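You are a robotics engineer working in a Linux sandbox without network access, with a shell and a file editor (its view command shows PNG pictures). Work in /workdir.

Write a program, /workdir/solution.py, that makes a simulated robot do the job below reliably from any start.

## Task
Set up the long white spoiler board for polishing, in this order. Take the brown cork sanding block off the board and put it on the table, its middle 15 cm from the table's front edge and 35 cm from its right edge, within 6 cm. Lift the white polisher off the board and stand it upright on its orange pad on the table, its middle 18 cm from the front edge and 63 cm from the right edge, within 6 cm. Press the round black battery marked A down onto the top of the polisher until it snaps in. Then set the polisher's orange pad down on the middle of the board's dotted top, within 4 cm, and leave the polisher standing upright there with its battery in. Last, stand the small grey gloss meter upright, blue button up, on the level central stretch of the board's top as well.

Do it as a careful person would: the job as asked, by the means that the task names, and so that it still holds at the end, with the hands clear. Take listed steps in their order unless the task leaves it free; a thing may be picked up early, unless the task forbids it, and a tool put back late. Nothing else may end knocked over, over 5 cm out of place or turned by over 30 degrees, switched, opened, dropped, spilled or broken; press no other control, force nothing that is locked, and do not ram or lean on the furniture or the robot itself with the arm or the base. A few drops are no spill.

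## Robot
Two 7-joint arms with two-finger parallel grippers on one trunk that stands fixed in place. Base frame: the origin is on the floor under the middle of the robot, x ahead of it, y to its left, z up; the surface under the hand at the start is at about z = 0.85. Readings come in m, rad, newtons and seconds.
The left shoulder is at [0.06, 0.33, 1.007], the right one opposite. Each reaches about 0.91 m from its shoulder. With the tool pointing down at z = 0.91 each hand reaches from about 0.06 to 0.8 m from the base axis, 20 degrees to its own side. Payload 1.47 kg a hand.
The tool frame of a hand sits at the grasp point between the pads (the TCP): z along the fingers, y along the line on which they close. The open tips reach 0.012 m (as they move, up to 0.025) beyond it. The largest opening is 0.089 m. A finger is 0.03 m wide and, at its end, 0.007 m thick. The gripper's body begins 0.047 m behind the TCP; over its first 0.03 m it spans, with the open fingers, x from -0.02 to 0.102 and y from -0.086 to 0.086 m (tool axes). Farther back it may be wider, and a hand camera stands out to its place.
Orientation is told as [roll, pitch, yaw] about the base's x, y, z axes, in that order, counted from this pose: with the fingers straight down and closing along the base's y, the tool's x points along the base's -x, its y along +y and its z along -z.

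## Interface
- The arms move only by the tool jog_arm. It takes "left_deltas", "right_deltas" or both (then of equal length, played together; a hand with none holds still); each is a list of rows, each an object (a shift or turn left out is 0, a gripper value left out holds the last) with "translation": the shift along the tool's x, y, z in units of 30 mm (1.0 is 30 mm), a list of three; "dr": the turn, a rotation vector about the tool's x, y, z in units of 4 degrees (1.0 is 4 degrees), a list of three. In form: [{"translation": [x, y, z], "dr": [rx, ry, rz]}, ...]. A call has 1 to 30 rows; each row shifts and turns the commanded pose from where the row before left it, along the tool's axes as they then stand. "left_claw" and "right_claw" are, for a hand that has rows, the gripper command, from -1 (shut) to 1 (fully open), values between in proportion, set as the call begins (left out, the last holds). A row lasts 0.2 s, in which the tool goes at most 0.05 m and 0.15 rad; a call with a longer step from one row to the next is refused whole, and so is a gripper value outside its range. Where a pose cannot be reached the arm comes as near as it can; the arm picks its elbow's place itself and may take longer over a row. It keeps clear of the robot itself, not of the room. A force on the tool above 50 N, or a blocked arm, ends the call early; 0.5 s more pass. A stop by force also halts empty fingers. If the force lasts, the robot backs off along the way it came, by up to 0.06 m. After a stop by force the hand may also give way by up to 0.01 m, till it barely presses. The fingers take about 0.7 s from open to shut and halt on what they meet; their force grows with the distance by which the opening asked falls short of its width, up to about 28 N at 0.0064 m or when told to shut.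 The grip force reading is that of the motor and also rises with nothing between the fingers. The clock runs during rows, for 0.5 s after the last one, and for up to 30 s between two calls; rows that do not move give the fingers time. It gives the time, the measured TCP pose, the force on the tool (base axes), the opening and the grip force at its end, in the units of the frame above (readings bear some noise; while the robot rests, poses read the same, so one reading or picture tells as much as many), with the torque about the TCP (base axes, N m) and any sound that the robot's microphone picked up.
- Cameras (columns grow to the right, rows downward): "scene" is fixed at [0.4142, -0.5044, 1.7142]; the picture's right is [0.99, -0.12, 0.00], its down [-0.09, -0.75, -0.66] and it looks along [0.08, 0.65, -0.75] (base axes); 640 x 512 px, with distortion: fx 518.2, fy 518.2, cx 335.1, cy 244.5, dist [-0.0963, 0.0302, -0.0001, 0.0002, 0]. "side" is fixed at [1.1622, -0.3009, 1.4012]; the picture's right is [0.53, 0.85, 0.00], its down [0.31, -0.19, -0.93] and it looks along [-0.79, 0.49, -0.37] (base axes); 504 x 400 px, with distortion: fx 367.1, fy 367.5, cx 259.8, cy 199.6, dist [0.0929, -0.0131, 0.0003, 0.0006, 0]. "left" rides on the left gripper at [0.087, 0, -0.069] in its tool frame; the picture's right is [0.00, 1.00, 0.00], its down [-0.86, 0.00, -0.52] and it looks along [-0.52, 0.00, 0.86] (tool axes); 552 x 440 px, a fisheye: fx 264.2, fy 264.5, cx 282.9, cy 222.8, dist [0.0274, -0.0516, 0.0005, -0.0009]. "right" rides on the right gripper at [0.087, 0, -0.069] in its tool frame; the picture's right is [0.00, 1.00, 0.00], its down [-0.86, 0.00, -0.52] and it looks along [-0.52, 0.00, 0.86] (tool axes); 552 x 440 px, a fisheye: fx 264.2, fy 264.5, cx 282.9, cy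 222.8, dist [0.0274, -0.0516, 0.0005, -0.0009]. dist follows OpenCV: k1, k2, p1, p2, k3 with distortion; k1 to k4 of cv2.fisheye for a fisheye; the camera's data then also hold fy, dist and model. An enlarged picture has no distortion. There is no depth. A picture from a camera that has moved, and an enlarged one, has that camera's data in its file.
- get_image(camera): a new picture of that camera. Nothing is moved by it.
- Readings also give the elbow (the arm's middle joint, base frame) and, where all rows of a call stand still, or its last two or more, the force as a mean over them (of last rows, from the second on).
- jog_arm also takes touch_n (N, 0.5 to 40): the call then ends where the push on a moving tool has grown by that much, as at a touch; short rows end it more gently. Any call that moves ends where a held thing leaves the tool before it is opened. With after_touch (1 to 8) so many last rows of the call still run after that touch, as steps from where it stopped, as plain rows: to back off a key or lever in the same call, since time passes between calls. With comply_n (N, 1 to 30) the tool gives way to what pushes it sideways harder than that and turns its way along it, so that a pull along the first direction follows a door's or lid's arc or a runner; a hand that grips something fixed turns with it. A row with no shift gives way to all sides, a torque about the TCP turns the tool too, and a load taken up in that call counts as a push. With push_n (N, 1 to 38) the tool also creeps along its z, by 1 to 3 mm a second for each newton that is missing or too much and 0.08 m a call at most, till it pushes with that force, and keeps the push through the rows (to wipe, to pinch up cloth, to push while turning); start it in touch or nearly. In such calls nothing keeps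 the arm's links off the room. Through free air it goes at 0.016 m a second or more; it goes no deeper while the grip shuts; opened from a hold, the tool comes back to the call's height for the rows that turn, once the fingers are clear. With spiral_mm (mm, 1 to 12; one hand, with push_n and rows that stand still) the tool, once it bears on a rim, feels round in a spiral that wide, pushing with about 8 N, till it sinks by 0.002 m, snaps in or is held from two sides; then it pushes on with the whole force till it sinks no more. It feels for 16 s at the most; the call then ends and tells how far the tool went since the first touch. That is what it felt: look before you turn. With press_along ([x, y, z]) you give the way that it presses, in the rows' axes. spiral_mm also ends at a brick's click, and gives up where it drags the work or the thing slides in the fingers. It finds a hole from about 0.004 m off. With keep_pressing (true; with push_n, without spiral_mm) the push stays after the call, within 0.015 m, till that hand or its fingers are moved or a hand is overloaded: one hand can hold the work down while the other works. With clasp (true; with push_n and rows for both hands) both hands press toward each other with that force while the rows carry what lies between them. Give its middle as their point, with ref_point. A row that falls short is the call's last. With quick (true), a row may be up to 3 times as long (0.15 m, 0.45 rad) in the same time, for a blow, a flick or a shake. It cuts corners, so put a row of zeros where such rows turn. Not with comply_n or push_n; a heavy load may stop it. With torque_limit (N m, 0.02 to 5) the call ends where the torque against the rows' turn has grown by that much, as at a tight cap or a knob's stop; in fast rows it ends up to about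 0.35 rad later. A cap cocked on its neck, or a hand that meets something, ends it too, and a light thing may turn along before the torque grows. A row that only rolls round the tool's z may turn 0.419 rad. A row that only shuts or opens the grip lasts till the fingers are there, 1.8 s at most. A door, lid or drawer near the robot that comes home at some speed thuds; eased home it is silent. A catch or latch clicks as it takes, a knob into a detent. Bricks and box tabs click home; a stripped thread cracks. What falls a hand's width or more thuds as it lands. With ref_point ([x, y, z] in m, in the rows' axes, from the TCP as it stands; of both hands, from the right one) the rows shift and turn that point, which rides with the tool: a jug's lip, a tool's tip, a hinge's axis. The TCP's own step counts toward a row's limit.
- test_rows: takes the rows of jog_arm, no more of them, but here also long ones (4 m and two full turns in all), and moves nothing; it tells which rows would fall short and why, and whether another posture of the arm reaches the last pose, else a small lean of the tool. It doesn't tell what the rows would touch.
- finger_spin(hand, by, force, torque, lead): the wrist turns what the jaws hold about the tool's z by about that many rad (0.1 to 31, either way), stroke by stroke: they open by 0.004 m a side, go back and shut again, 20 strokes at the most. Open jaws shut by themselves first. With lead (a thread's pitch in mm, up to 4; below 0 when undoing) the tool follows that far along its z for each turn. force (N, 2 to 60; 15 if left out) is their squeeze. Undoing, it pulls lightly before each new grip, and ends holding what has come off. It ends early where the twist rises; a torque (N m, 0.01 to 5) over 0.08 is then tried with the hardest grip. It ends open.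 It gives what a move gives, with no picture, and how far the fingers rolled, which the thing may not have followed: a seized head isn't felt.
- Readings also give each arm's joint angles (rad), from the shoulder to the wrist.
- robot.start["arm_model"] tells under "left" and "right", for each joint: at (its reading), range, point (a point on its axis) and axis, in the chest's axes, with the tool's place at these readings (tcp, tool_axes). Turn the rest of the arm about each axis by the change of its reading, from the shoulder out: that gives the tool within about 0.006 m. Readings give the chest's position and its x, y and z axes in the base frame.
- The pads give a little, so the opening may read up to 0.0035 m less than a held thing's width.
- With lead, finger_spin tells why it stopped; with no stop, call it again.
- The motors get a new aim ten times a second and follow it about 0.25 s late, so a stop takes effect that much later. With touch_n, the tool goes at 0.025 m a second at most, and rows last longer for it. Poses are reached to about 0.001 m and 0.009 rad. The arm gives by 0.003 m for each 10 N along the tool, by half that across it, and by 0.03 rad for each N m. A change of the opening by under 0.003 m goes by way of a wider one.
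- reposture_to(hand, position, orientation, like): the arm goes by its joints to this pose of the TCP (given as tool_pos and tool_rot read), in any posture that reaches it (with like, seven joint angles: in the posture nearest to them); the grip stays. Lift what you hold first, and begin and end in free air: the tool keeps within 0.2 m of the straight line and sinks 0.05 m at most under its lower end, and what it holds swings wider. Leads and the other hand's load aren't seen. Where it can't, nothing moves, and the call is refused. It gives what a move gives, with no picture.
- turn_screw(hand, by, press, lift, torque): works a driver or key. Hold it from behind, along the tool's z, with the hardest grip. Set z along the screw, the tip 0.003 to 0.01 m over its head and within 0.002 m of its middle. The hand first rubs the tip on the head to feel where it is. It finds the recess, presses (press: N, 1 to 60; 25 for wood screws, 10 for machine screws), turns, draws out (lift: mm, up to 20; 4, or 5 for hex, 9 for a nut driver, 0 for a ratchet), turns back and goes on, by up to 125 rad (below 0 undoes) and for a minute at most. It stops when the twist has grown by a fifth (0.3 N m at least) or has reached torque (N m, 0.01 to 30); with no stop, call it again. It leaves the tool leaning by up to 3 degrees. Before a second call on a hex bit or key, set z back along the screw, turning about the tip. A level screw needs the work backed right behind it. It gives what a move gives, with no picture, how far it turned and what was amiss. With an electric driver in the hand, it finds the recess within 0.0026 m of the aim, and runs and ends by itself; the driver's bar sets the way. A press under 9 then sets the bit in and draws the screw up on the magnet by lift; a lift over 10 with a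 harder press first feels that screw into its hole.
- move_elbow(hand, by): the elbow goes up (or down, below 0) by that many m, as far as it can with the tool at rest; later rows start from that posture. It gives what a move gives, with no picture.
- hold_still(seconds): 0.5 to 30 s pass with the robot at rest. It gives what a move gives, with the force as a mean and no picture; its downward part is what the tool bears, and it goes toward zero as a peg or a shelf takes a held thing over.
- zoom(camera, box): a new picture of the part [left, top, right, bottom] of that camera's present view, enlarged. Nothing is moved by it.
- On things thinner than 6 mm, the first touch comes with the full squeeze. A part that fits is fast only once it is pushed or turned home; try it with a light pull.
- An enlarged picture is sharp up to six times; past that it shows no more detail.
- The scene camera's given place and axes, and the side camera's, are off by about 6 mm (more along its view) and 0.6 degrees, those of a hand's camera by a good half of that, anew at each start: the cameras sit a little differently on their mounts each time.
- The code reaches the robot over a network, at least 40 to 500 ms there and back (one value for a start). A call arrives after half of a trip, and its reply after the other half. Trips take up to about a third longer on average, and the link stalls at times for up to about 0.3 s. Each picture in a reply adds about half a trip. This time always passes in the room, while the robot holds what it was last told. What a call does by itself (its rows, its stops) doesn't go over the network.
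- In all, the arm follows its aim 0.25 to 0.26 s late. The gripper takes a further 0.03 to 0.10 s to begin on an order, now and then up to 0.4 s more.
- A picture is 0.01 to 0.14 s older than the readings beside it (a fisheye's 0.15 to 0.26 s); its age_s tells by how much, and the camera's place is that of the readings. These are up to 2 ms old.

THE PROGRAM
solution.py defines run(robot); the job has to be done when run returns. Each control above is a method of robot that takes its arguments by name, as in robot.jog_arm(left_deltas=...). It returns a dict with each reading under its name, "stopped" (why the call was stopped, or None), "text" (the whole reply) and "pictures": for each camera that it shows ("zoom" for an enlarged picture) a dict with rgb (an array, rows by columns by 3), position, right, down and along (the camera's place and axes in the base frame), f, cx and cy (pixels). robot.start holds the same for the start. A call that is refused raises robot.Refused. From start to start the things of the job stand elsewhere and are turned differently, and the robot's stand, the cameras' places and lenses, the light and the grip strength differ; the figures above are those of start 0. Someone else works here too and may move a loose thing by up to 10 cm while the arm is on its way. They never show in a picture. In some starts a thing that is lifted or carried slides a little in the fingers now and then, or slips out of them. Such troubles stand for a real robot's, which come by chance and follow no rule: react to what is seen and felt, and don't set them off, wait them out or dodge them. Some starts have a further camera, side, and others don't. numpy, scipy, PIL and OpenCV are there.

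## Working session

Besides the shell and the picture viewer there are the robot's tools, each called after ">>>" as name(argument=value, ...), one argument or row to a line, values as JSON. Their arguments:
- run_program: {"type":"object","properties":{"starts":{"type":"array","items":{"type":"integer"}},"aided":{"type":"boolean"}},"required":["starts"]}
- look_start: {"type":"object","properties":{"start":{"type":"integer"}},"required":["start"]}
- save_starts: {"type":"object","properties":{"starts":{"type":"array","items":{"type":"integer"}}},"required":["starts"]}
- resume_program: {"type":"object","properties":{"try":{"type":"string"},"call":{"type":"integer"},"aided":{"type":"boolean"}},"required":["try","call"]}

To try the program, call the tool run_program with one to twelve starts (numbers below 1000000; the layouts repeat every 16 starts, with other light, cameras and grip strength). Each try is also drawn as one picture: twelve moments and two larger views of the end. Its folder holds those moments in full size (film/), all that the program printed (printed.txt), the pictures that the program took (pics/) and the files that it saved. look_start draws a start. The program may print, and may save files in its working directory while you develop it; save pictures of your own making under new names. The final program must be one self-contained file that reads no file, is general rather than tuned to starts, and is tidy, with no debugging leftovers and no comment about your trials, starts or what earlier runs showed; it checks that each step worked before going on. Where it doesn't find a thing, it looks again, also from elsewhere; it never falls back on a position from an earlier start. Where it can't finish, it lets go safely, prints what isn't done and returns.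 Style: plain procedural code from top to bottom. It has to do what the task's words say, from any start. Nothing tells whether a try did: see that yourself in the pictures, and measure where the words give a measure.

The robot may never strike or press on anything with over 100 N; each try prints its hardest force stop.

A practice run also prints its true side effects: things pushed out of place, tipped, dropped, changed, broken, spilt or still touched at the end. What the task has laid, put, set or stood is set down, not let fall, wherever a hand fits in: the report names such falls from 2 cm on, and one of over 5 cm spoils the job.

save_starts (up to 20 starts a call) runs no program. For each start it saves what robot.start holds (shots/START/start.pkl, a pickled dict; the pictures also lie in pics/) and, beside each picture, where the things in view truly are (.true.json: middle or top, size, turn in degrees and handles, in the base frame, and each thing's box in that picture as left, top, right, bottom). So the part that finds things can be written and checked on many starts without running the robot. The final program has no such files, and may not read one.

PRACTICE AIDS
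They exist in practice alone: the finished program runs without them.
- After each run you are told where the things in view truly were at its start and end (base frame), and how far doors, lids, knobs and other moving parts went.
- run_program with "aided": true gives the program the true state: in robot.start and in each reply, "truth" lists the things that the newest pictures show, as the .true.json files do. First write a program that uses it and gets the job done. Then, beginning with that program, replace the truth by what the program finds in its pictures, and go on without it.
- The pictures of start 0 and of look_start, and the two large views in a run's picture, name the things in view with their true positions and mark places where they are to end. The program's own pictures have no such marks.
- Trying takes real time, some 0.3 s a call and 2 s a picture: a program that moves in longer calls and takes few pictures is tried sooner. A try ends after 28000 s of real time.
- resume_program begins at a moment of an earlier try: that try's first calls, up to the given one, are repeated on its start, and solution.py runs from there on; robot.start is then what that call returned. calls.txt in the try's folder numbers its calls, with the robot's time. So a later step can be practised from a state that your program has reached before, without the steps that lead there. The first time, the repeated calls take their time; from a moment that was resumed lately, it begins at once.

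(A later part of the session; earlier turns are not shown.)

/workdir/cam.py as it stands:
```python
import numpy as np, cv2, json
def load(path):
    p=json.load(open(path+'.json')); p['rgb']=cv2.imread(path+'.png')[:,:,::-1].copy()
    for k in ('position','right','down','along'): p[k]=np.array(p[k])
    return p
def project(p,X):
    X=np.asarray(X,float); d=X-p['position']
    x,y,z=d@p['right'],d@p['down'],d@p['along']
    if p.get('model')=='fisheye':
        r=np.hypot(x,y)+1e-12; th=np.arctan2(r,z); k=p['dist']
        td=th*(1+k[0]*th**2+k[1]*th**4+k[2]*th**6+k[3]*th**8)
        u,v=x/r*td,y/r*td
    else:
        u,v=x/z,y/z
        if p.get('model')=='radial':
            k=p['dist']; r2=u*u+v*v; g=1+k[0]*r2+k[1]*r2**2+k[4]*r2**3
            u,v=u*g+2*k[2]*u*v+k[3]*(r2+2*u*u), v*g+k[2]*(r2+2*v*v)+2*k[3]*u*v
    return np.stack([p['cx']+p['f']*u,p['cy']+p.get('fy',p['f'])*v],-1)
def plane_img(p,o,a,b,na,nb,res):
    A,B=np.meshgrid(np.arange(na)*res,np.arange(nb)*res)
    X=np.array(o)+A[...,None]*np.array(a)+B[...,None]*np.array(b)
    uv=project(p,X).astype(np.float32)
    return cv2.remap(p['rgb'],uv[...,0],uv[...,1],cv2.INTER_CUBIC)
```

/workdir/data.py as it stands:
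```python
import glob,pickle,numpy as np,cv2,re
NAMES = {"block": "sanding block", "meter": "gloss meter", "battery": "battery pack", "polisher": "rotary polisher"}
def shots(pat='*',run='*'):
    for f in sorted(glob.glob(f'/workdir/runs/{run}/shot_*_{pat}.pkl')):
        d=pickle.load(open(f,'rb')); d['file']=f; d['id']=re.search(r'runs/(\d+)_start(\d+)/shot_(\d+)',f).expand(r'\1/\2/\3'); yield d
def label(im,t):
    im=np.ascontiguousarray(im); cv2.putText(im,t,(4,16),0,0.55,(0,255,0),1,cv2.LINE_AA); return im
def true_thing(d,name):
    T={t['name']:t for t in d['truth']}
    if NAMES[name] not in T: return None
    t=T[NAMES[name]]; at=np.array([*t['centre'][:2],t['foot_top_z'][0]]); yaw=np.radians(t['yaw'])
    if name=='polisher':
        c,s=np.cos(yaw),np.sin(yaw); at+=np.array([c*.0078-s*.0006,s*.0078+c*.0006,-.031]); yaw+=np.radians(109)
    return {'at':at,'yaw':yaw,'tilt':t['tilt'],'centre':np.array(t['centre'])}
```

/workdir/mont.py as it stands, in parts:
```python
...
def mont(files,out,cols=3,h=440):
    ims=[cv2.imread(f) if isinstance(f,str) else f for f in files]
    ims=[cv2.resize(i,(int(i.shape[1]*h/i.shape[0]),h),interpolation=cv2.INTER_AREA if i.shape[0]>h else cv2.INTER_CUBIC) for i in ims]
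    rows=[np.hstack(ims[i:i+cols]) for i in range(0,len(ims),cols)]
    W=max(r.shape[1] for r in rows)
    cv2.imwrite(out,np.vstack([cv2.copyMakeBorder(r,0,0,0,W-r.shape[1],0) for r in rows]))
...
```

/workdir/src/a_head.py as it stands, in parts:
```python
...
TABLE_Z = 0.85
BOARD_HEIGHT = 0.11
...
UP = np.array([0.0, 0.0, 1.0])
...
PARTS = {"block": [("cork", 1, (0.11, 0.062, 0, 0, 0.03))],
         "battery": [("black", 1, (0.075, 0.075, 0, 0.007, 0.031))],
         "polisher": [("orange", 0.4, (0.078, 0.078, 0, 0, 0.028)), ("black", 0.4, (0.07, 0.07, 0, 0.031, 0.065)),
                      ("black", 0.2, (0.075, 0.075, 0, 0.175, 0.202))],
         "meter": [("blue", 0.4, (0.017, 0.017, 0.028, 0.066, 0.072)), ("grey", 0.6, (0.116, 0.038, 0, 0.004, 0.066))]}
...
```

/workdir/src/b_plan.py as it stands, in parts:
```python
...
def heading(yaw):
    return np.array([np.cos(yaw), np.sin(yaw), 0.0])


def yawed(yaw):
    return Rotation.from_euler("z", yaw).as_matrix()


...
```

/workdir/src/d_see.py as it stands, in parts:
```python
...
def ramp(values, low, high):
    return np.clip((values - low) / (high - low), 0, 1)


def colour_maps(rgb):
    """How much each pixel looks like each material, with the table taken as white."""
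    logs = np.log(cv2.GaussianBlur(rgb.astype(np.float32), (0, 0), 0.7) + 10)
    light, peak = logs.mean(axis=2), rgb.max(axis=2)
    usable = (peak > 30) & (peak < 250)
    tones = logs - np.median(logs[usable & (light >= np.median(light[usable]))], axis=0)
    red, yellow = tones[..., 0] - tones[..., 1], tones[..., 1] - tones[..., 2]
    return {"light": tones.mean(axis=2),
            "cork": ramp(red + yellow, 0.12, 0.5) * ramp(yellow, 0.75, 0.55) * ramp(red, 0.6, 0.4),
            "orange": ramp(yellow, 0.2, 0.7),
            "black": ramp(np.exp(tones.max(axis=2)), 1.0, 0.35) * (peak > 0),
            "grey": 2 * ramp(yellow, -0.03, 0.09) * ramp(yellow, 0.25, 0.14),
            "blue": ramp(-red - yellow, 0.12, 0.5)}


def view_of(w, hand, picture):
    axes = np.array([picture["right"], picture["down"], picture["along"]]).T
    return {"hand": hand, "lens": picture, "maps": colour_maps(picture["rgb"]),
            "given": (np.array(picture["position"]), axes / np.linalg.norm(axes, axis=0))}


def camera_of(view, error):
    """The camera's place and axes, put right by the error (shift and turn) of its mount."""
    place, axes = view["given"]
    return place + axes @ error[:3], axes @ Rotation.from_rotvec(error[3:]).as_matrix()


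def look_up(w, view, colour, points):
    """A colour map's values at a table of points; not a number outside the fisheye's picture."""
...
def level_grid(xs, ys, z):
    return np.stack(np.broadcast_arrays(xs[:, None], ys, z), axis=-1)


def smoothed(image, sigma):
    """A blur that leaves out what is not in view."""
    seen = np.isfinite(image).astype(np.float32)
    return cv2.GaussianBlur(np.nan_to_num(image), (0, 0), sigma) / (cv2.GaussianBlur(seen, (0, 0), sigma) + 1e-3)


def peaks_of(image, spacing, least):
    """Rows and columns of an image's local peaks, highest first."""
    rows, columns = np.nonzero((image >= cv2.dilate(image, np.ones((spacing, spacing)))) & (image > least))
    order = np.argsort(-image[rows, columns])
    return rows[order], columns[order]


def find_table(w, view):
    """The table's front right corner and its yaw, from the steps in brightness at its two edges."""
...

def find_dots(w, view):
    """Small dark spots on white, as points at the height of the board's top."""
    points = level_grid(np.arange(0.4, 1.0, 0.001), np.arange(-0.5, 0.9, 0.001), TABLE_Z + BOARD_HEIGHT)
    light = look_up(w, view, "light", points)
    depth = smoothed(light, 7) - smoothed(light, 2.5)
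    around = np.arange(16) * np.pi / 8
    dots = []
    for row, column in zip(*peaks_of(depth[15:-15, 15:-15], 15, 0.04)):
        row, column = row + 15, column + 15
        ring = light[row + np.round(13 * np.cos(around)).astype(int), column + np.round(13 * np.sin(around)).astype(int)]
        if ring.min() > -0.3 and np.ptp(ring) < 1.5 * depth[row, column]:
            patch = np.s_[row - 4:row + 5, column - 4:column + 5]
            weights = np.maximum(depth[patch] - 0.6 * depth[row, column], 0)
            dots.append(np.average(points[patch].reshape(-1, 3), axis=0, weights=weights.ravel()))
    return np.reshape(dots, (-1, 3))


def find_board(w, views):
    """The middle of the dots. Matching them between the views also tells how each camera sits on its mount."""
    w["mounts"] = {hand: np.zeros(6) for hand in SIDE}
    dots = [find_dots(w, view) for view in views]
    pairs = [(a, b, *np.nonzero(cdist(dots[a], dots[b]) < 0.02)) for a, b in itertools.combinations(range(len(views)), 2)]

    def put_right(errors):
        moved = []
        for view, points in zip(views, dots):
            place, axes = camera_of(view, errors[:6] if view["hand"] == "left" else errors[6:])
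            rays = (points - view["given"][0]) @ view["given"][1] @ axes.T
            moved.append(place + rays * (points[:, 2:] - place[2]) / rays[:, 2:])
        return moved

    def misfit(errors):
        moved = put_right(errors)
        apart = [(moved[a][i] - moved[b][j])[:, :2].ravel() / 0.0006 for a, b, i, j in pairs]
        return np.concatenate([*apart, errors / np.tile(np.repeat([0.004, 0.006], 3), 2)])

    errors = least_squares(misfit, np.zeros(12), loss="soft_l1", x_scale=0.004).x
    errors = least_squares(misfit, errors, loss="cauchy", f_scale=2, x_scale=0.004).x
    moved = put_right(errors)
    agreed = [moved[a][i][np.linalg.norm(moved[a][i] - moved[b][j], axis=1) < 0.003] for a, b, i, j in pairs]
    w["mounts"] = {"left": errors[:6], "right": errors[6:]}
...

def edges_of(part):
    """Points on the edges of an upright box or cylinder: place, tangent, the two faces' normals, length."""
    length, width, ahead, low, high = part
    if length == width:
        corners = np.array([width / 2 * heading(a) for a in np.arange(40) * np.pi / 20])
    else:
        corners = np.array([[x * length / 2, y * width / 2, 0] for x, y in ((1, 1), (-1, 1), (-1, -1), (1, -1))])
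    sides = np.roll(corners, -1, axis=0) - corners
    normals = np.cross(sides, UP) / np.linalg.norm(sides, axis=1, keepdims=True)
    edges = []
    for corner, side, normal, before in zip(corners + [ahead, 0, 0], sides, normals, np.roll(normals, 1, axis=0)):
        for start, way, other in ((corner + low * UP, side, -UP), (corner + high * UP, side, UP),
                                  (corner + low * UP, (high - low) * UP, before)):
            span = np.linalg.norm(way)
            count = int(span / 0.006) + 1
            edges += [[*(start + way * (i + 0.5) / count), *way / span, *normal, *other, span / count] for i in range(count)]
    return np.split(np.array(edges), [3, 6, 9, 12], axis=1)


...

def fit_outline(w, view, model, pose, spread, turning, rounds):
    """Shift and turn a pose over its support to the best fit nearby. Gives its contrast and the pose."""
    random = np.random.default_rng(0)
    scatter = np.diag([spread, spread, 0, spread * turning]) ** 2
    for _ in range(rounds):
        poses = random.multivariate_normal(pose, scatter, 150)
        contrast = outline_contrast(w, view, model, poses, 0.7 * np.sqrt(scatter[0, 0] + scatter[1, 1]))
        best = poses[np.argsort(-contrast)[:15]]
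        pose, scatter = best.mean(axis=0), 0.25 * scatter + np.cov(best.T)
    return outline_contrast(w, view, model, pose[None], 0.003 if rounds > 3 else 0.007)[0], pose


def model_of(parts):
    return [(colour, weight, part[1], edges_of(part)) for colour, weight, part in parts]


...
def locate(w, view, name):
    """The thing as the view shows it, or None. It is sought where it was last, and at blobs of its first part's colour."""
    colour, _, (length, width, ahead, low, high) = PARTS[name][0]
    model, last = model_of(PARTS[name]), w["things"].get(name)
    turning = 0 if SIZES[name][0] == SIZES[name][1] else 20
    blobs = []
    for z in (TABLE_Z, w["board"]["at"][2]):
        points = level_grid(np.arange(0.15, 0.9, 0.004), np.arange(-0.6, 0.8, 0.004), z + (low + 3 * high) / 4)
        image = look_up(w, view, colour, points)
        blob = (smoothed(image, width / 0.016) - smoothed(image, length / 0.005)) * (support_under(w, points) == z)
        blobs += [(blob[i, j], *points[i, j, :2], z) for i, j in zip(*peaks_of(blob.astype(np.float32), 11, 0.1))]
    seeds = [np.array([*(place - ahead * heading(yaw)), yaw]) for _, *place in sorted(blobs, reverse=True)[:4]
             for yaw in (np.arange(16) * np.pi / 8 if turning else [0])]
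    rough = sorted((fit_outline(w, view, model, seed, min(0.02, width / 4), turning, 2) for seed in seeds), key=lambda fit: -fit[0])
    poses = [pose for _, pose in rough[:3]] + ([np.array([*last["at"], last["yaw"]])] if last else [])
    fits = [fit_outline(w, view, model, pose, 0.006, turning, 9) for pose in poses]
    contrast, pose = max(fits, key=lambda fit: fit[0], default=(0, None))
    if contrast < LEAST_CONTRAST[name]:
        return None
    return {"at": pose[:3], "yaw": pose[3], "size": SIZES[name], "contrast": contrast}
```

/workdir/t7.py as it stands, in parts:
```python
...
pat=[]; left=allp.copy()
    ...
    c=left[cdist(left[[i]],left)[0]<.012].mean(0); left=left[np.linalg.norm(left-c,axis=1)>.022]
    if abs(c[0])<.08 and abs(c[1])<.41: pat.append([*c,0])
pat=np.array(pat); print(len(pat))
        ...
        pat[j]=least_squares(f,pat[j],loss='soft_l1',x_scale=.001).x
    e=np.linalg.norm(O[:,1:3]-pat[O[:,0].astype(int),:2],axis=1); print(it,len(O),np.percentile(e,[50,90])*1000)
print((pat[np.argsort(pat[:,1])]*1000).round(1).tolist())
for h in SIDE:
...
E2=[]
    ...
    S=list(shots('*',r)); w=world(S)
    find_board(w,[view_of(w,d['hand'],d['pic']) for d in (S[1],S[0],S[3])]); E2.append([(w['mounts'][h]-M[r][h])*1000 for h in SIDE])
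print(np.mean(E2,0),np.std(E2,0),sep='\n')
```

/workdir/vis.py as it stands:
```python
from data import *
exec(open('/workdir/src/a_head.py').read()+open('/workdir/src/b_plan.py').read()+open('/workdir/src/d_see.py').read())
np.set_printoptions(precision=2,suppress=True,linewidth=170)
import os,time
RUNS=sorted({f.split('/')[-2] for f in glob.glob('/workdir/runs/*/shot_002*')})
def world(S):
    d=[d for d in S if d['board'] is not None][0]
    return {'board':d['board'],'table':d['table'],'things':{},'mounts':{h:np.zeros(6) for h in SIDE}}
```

View /workdir/m.png

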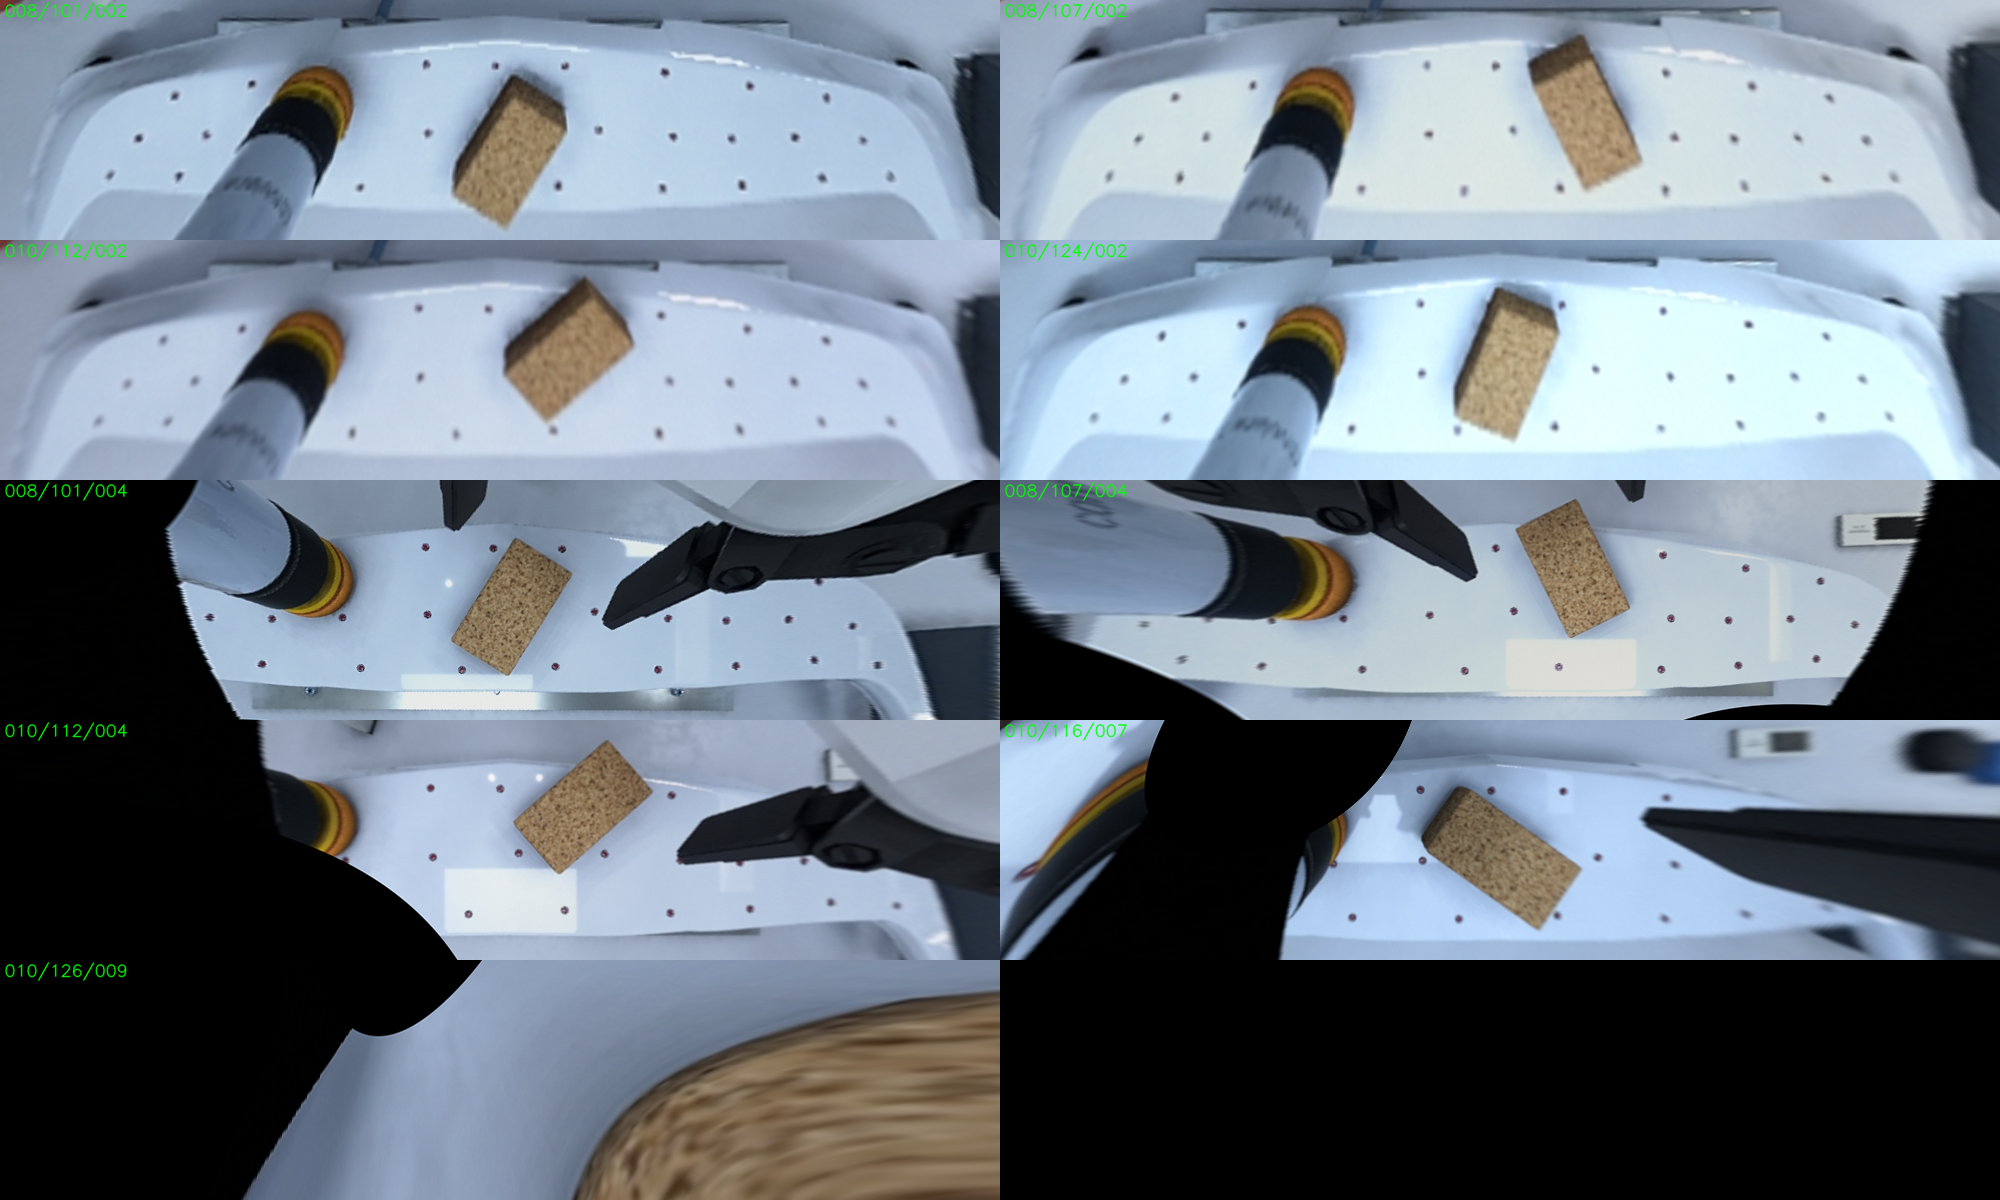

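```bash
cd /workdir && cat > t8.py <<'E'
from vis import *
D=pickle.load(open('dots.pkl','rb')); M,pat=pickle.load(open('gold.pkl','rb'))
def move(given,P,e,z=None):
    place,axes=camera_of({'given':given},e); rays=(P-given[0])@given[1]@axes.T
    return place+rays*((P[:,2:] if z is None else z)-place[2])/rays[:,2:]
R={}
for r,(b,V) in D.items():
    for i,t,h,g,P in V:
        Q=move(g,P,M[r][h])-b; dd=cdist(Q[:,:2],pat[:,:2]); j=dd.argmin(1); ok=(dd.min(1)<.008)&(abs(pat[j,1])<.31)
        if ok.sum()<3: continue
        E=(move(g,P[ok],M[r][h],b[2]+pat[j[ok],2:])-b-pat[j[ok]])[:,:2]*1000
        R.setdefault((t,h),[]).append([ok.sum(),*np.median(E,0),*(1.48*np.median(abs(E-np.median(E,0)),0))])
for k,v in R.items():
    v=np.array(v)
    if len(v)>4: print(k,len(v),'n',v[:,0].mean().round(),'mean',v[:,1:3].mean(0),'sd of means',v[:,1:3].std(0),'within',np.median(v[:,3:],0))
E
python3 t8.py
```

```text
('survey', 'right') 19 n 10.0 mean [-0.09  0.02] sd of means [0.21 0.22] within [0.32 0.34]
('survey', 'left') 19 n 15.0 mean [-0.14 -0.09] sd of means [0.15 0.31] within [0.32 0.32]
('find block', 'left') 21 n 14.0 mean [-0.1  -0.06] sd of means [0.14 0.3 ] within [0.27 0.33]
('close block', 'left') 21 n 10.0 mean [ 0.09 -0.01] sd of means [0.2  0.23] within [0.2 0.2]
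('gripped block', 'left') 18 n 6.0 mean [ 0.05 -0.03] sd of means [0.09 0.3 ] within [0.12 0.18]
('lifted block', 'left') 19 n 8.0 mean [ 0.07 -0.06] sd of means [0.17 0.23] within [0.15 0.21]
('close polisher', 'left') 19 n 7.0 mean [0.01 0.15] sd of means [0.5  0.53] within [0.2  0.38]
('carried battery', 'left') 19 n 3.0 mean [-0.27  0.01] sd of means [0.45 0.24] within [0.09 0.1 ]
('hover battery', 'left') 12 n 3.0 mean [-0.17 -0.06] sd of means [0.34 0.31] within [0.05 0.08]
('fitted', 'left') 11 n 4.0 mean [0.06 0.23] sd of means [0.22 0.29] within [0.14 0.17]
('find polisher', 'left') 11 n 4.0 mean [0.06 0.2 ] sd of means [0.21 0.29] within [0.21 0.14]
('carried polisher', 'left') 9 n 5.0 mean [0.17 0.21] sd of means [0.29 0.23] within [0.13 0.18]
('placed polisher', 'left') 11 n 10.0 mean [-0.01  0.16] sd of means [0.45 0.36] within [0.32 0.33]
('carried meter', 'right') 9 n 5.0 mean [-0.1   0.11] sd of means [0.22 0.09] within [0.22 0.15]
('placed meter', 'right') 11 n 7.0 mean [ 0.1 -0. ] sd of means [0.13 0.2 ] within [0.22 0.22]
```

```bash
cd /workdir && python3 - <<'E'
s=open('src/d_see.py').read()
a=s.index('def find_dots'); b=s.index('def edges_of')
s=s[:a]+'''def find_dots(w, view):
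    """Small dark spots on white, as points at the height of the board's top."""
    points = level_grid(np.arange(0.4, 1.0, 0.001), np.arange(-0.5, 0.9, 0.001), TABLE_Z + BOARD_HEIGHT)
    light = look_up(w, view, "light", points)
    depth = smoothed(light, 7) - smoothed(light, 2.5)
    around = np.arange(16) * np.pi / 8
    dots = []
    for row, column in zip(*peaks_of(depth[15:-15, 15:-15], 15, 0.04)):
        row, column = row + 15, column + 15
        ring = light[row + np.round(13 * np.cos(around)).astype(int), column + np.round(13 * np.sin(around)).astype(int)]
        if ring.min() > -0.3 and np.ptp(ring) < 1.5 * depth[row, column]:
            patch = np.s_[row - 4:row + 5, column - 4:column + 5]
            weights = np.maximum(depth[patch] - 0.6 * depth[row, column], 0)
            dots.append(np.average(points[patch].reshape(-1, 3), axis=0, weights=weights.ravel()))
    return np.reshape(dots, (-1, 3))


def find_board(w, view):
    """The middle of the board's top, from the long strip of dots on it."""
    local = (find_dots(w, view) - w["table"]["at"]) @ yawed(w["table"]["yaw"])
    if len(local) < 12:
        return None
    for axis, extent in enumerate((0.145, 0.84)):
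        within = np.abs(local[:, axis] - local[:, axis, None] - extent / 2) < extent / 2 + 1e-6
        local = local[within[np.argmax(within.sum(axis=1))]]
    if len(local) < 12 or (np.ptp(local[:, :2], axis=0) < [0.11, 0.75]).any():
        return None
    middle = (local.min(axis=0) + local.max(axis=0)) / 2 + [0.002, 0, 0]
    return {"at": w["table"]["at"] + yawed(w["table"]["yaw"]) @ middle, "yaw": w["table"]["yaw"]}


def calibrate(w, views):
    """Work out how each camera sits on its mount, by making the views agree on the dots of the board's level stretch."""
    dots = [find_dots(w, view) for view in views]
    dots = [found[(np.abs((found - w["board"]["at"]) @ yawed(w["board"]["yaw"]))[:, :2] < [0.085, 0.315]).all(axis=1)] for found in dots]
    pairs = [(a, b, *np.nonzero(cdist(dots[a], dots[b]) < 0.022)) for a, b in itertools.combinations(range(len(views)), 2)]

    def misfit(errors):
        moved = []
        for view, points in zip(views, dots):
            place, axes = camera_of(view, errors[:6] if view["hand"] == "left" else errors[6:])
            rays = (points - view["given"][0]) @ view["given"][1] @ axes.T
            moved.append(place + rays * (points[:, 2:] - place[2]) / rays[:, 2:])
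        apart = [(moved[a][i] - moved[b][j])[:, :2].ravel() / 0.0005 for a, b, i, j in pairs]
        return np.concatenate([*apart, errors / np.tile([0.003, 0.003, 0.005, 0.005, 0.005, 0.005], 2)])

    errors = least_squares(misfit, np.zeros(12), loss="soft_l1", f_scale=2, x_scale=0.004).x
    w["mounts"] = {"left": errors[:6], "right": errors[6:]}


'''+s[b:]
open('src/d_see.py','w').write(s)
s=open('t7.py').read()
s=s.replace("abs(c[1])<.41","abs(c[1])<.315")
s=s.replace("find_board(w,[view_of(w,d['hand'],d['pic']) for d in (S[1],S[0],S[3])]); E2","V=[view_of(w,d['hand'],d['pic']) for d in (S[1],S[0],S[3])]; calibrate(w,V); tb=find_table(w,V[1]); t0=w['table']; w['table']=tb; b=find_board(w,V[0]); print(r,(tb['at']-t0['at'])*1000,tb['yaw'],b and (b['at']-w['board']['at'])*1000); E2")
s=s.replace("print(it,len(O),np.percentile(e,[50,90])*1000)","pass").replace("print((pat[np.argsort(pat[:,1])]*1000).round(1).tolist())","")
open('t7.py','w').write(s)
E
OMP_NUM_THREADS=1 python3 t7.py
```

```text
19
left mean [ 0.37 -0.66 -0.96 -1.44  1.68  1.21] sd [2.19 2.12 4.64 3.71 4.28 3.33]
right mean [ 1.07  1.12 -0.61 -1.3  -0.96 -0.79] sd [1.86 2.27 2.37 3.32 3.9  4.13]
008_start101 [2. 2. 0.] 0.0 [-1.12 -0.65  0.  ]
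008_start102 [4.37 0.29 0.  ] 0.008726646259971648 [-0.26 -1.41  0.  ]
008_start103 [4.37 0.29 0.  ] 0.008726646259971648 [-1.17 -2.65  0.  ]
008_start104 [2. 2. 0.] 0.0 [-0.2  -1.14  0.  ]
008_start106 [-2.78  1.3   0.  ] -0.008726646259971648 [0.86 1.66 0.  ]
008_start107 [-4.34  1.31  0.  ] -0.008726646259971648 [ 0.15 -1.91  0.  ]
008_start98 [-6.39 -4.67  0.  ] -0.008726646259971648 [ 1.29 -1.21  0.  ]
008_start99 [2. 2. 0.] 0.0 [-0.03 -0.85  0.  ]
009_start114 [-4.38 -2.69  0.  ] -0.008726646259971648 [ 1.34 -1.2   0.  ]
009_start118 [ 0. -2.  0.] 0.0 [ 1.16 -0.37 -0.  ]
010_start112 [-2.76  3.73  0.  ] -0.008726646259971648 [0.51 1.11 0.  ]
010_start113 [ 0. -2.  0.] 0.0 [ 0.34 -1.61  0.  ]
010_start115 [2. 2. 0.] 0.0 [7.04 0.07 0.  ]
010_start116 [-6.81 -2.23  0.  ] -0.008726646259971648 [-0.69 -1.07  0.  ]
010_start121 [-4.79 -0.68  0.  ] -0.008726646259971648 [ 0.34 -0.63  0.  ]
010_start124 [0. 0. 0.] 0.0 [-1.26  1.21  0.  ]
010_start125 [-2.77  1.73  0.  ] -0.008726646259971648 [6.33 1.12 0.  ]
010_start126 [6.79 2.31 0.  ] 0.008726646259971648 [0.05 1.99 0.  ]
010_start127 [-0. -4.  0.] 0.0 [1.5  0.58 0.  ]
[[ 0.4   0.32 -0.13  0.73 -0.95  1.39]
 [ 0.71  0.1   0.36  1.24  0.01  1.38]]
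[[0.93 0.96 0.85 2.38 2.08 1.22]
 [1.56 1.2  1.99 1.52 2.35 1.47]]
```

```bash
cd /workdir && cat >> vis.py <<'E'
from cam import project
GOLD=pickle.load(open('/workdir/gold.pkl','rb'))[0]
def overlay(w,v,parts,pose,scale=2,crop=None,img=None,col=(0,255,0)):
    place,axes=camera_of(v,w['mounts'][v['hand']]); p={**v['lens'],'position':place,'right':axes[:,0],'down':axes[:,1],'along':axes[:,2]}
    im=cv2.resize(np.ascontiguousarray(v['lens']['rgb'][:,:,::-1]),None,fx=scale,fy=scale,interpolation=cv2.INTER_CUBIC) if img is None else img
    eye=(place-pose[:3])@yawed(pose[3]); U=[]
    for colour,weight,width,(P,T,A,B,L) in model_of(parts):
        r=P-eye; rim=(r*A).sum(1)*(r*B).sum(1)<0
        uv=(project(p,pose[:3]+P[rim]@yawed(pose[3]).T)+.5)*scale-.5; U.append(uv)
        for u in uv: cv2.circle(im,(int(u[0]*16),int(u[1]*16)),16,col,-1,cv2.LINE_AA,4)
    if crop:
        U=np.vstack(U); c=((U.min(0)+U.max(0))/2).astype(int); im=cv2.getRectSubPix(im,crop,(float(c[0]),float(c[1])))
    return im
E
cat > t9.py <<'E'
from vis import *; from mont import mont
r='010_start113'; S=list(shots('*',r)); w=world(S); w['mounts']=GOLD[r]; out=[]
for i,n,sc in((9,'polisher',2),(26,'polisher',2),(15,'battery',4),(1,'polisher',5),(1,'block',6),(32,'meter',3)):
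    d=S[i]; v=view_of(w,d['hand'],d['pic']); th=true_thing(d,n); th['at'][2]=.85 if th['at'][2]<.9 else .96
    out.append(label(overlay(w,v,PARTS[n],np.r_[th['at'],th['yaw']],sc,(480 if n!='battery' else 560,760)),d['tag']))
    k=PARTS[n][1 if n=='polisher' else 0][0]
    out.append(overlay(w,v,PARTS[n],np.r_[th['at'],th['yaw']],sc,(480 if n!='battery' else 560,760),cv2.resize(cv2.cvtColor((v['maps'][k]*255).astype(np.uint8),cv2.COLOR_GRAY2BGR),None,fx=sc,fy=sc))) if i in(9,15) else 0
mont(out,'m.png',4,700)
E
python3 t9.py
```

```text
(no output)
```

View /workdir/m.png

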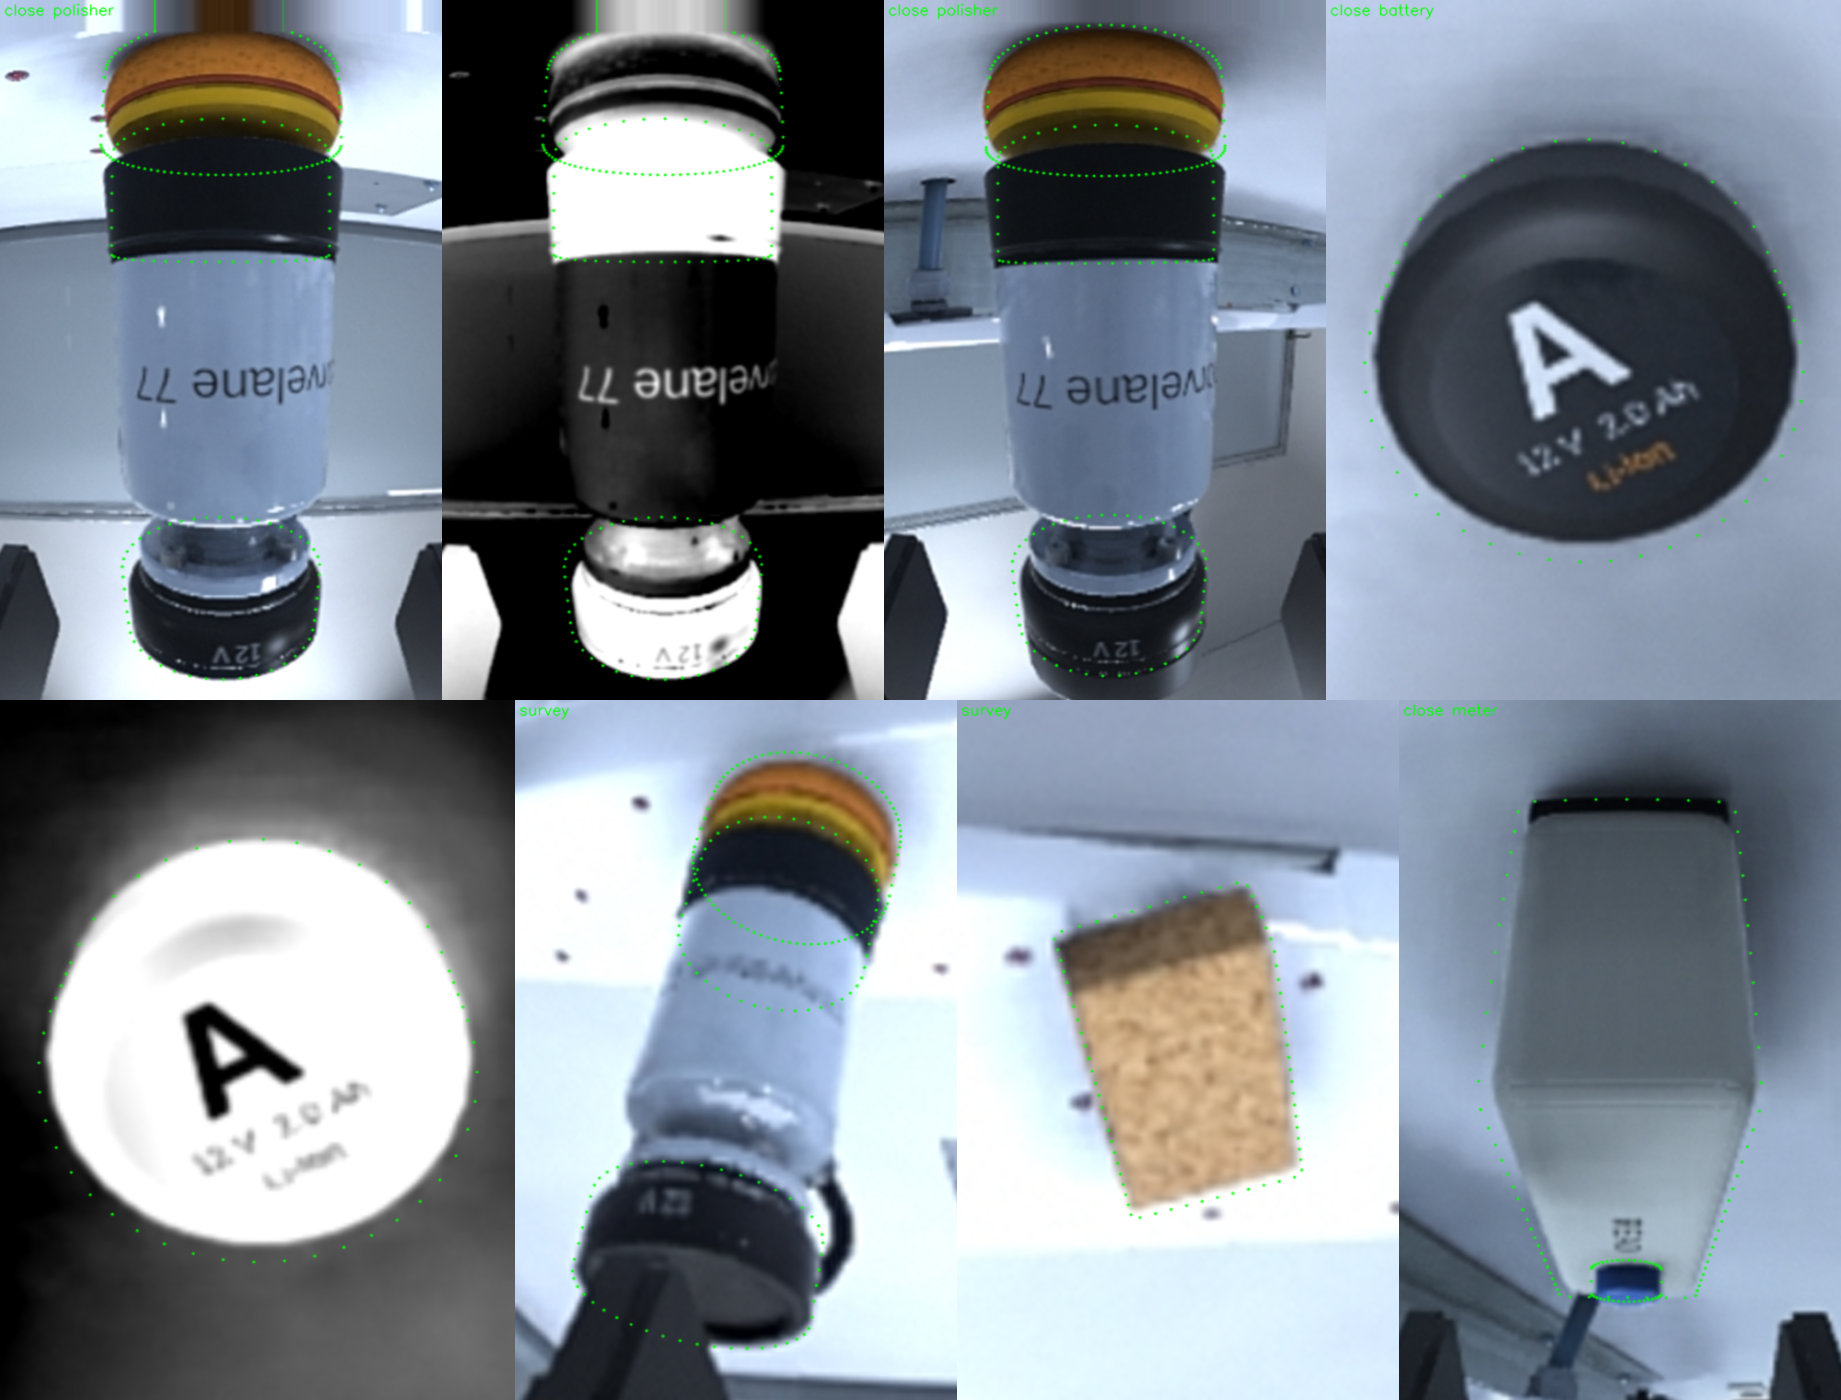

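```bash
cd /workdir && python3 - <<'E'
s=open('src/d_see.py').read()
a=s.index('def edges_of'); b=s.index('def fit_outline')
s=s[:a]+'''def edges_of(length, width, ahead, low, high, covered=""):
    """Points on the edges of an upright box or cylinder, each with its tangent, its faces' normals and its way out.

    An end that another part covers has no face, so only the near half of its rim counts.
    """
    if length == width:
        corners = np.array([width / 2 * heading(a) for a in np.arange(40) * np.pi / 20])
    else:
        corners = np.array([[x * length / 2, y * width / 2, 0] for x, y in ((1, 1), (-1, 1), (-1, -1), (1, -1))])
    sides = np.roll(corners, -1, axis=0) - corners
    normals = np.cross(sides, UP) / np.linalg.norm(sides, axis=1, keepdims=True)
    edges = []
    for corner, side, normal, before in zip(corners + [ahead, 0, 0], sides, normals, np.roll(normals, 1, axis=0)):
        for z, way, other, bare in ((low, side, -UP, "low" not in covered), (high, side, UP, "high" not in covered),
                                    (low, (high - low) * UP, before, True)):
            count = int(np.linalg.norm(way) / 0.006) + 1
            edges += [[corner + z * UP + way * (i + 0.5) / count, way / count, normal, other * bare, other + normal * bare]
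                      for i in range(count)]
    return np.array(edges).transpose(1, 0, 2)


def outline_contrast(w, view, model, poses, band):
    """For poses [x, y, z, yaw] that lie close together: how well the parts' outlines part their colours from the rest."""
    middle = poses.mean(axis=0)
    eye = (view["given"][0] - middle[:3]) @ yawed(middle[3])
    turns = Rotation.from_euler("z", poses[:, 3]).as_matrix().transpose(0, 2, 1)
    total = 0
    for colour, weight, width, edges in model:
        facing = ((edges[0] - eye) * edges[2:4]).sum(axis=2) < 0
        places, tangents, _, _, ways_out = edges[:, facing[0] != facing[1]]
        distances = np.linalg.norm(places - eye, axis=1, keepdims=True)
        across = np.cross(places - eye, tangents)
        shown = np.linalg.norm(across, axis=1, keepdims=True)
        across *= np.sign((across * ways_out).sum(axis=1, keepdims=True)) / shown
        across *= np.clip(band, 1.5 * distances / view["lens"]["f"], 0.35 * width)
        inside, outside = (look_up(w, view, colour, poses[:, None, :3] + (places + s * across) @ turns) for s in (-1, 1))
        contrast = np.clip(np.nan_to_num(inside - outside), -0.3, 1)
        total += weight * np.average(contrast, axis=1, weights=(shown / distances ** 2)[:, 0])
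    return total


'''+s[b:]
s=s.replace("edges_of(part)) for","edges_of(*part)) for").replace("(length, width, ahead, low, high) = PARTS","(length, width, ahead, low, high, *_) = PARTS")
s=s.replace("ramp(red + yellow, 0.12, 0.5)","ramp(red + yellow, 0.08, 0.36)")
s=s.replace("middle = (local.min(axis=0) + local.max(axis=0)) / 2 + [0.002, 0, 0]","middle = [np.percentile(local[:, 0], 82) - 0.057, (local[:, 1].min() + local[:, 1].max()) / 2, BOARD_HEIGHT]")
open('src/d_see.py','w').write(s)
s=open('src/a_head.py').read()
s=s.replace("(0.078, 0.078, 0, 0, 0.028)",'(0.078, 0.078, 0, 0.003, 0.033, "high")').replace("(0.07, 0.07, 0, 0.031, 0.065)",'(0.074, 0.074, 0, 0.035, 0.065, "low high")').replace("(0.075, 0.075, 0, 0.175, 0.202)",'(0.075, 0.075, 0, 0.175, 0.202, "low")')
open('src/a_head.py','w').write(s)
s=open('vis.py').read()
s=s.replace("(P,T,A,B,L) in","(P,T,A,B,L) in").replace("rim=(r*A).sum(1)*(r*B).sum(1)<0","rim=((r*A).sum(1)<0)!=((r*B).sum(1)<0)")
open('vis.py','w').write(s)
E
cat > t10.py <<'E'
from vis import *
from multiprocessing import Pool
def job(a):
    n,k=a; cases=[]
    for r in RUNS:
        S=list(shots('*',r)); w=world(S); w['mounts']=GOLD[r]
        for d in S:
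            th=true_thing(d,n)
            if th is None or th['tilt']>1: continue
            if d['tag'] in('close '+n,'placed '+n) or (d['tag']=='survey' and d['hand']==('right' if n=='meter' else 'left')):
                if n=='polisher':
                    if np.linalg.norm(th['at'][:2]-w['board']['at'][:2]-[-.0285,-.186])>.004: continue
                th['at'][2]=.85 if th['at'][2]<.9 else .96
                v=view_of(w,d['hand'],d['pic']); v['maps']={c:m for c,m in v['maps'].items() if c==PARTS[n][k][0]}
                cases.append((w,v,np.r_[th['at'],th['yaw']][None]))
    col,wt,part=PARTS[n][k]; rnd=part[0]==part[1]
    def mk(x): return (x[1] if rnd else x[0],x[1],x[2] if part[2] else 0,x[3],x[4],*part[5:])
    def f(x):
        m=model_of([(col,1,mk(x))]); return -np.mean([outline_contrast(w,v,m,p,.001)[0] for w,v,p in cases])
    x0=np.array(part[:5],float); r=minimize(f,x0,method='Nelder-Mead',options={'initial_simplex':x0+np.r_[np.zeros((1,5)),np.eye(5)*-.003],'maxfev':200})
    return n,col,len(cases),round(-f(x0),2),round(-r.fun,2),[round(float(v),4) for v in mk(r.x)[:5]]
if __name__=='__main__':
    for o in Pool(2).map(job,[(n,k) for n in PARTS for k in range(len(PARTS[n]))]): print(o)
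E
OMP_NUM_THREADS=1 python3 t10.py
```

```text
('block', 'cork', 60, np.float64(0.56), np.float64(0.88), [0.1096, 0.0615, 0.0, 0.0045, 0.0272])
('battery', 'black', 41, np.float64(0.34), np.float64(0.56), [0.0746, 0.0746, 0.0, 0.0051, 0.0253])
('polisher', 'orange', 38, np.float64(0.18), np.float64(0.63), [0.0718, 0.0718, 0.0, 0.0022, 0.0352])
('polisher', 'black', 38, np.float64(0.26), np.float64(0.53), [0.0731, 0.0731, 0.0, 0.0269, 0.0677])
('polisher', 'black', 38, np.float64(0.33), np.float64(0.39), [0.0729, 0.0729, 0.0, 0.1741, 0.2021])
('meter', 'blue', 43, np.float64(0.67), np.float64(0.86), [0.0151, 0.0151, 0.0279, 0.0667, 0.0723])
('meter', 'grey', 43, np.float64(0.4), np.float64(0.59), [0.1127, 0.036, 0.0, 0.0062, 0.0645])
```

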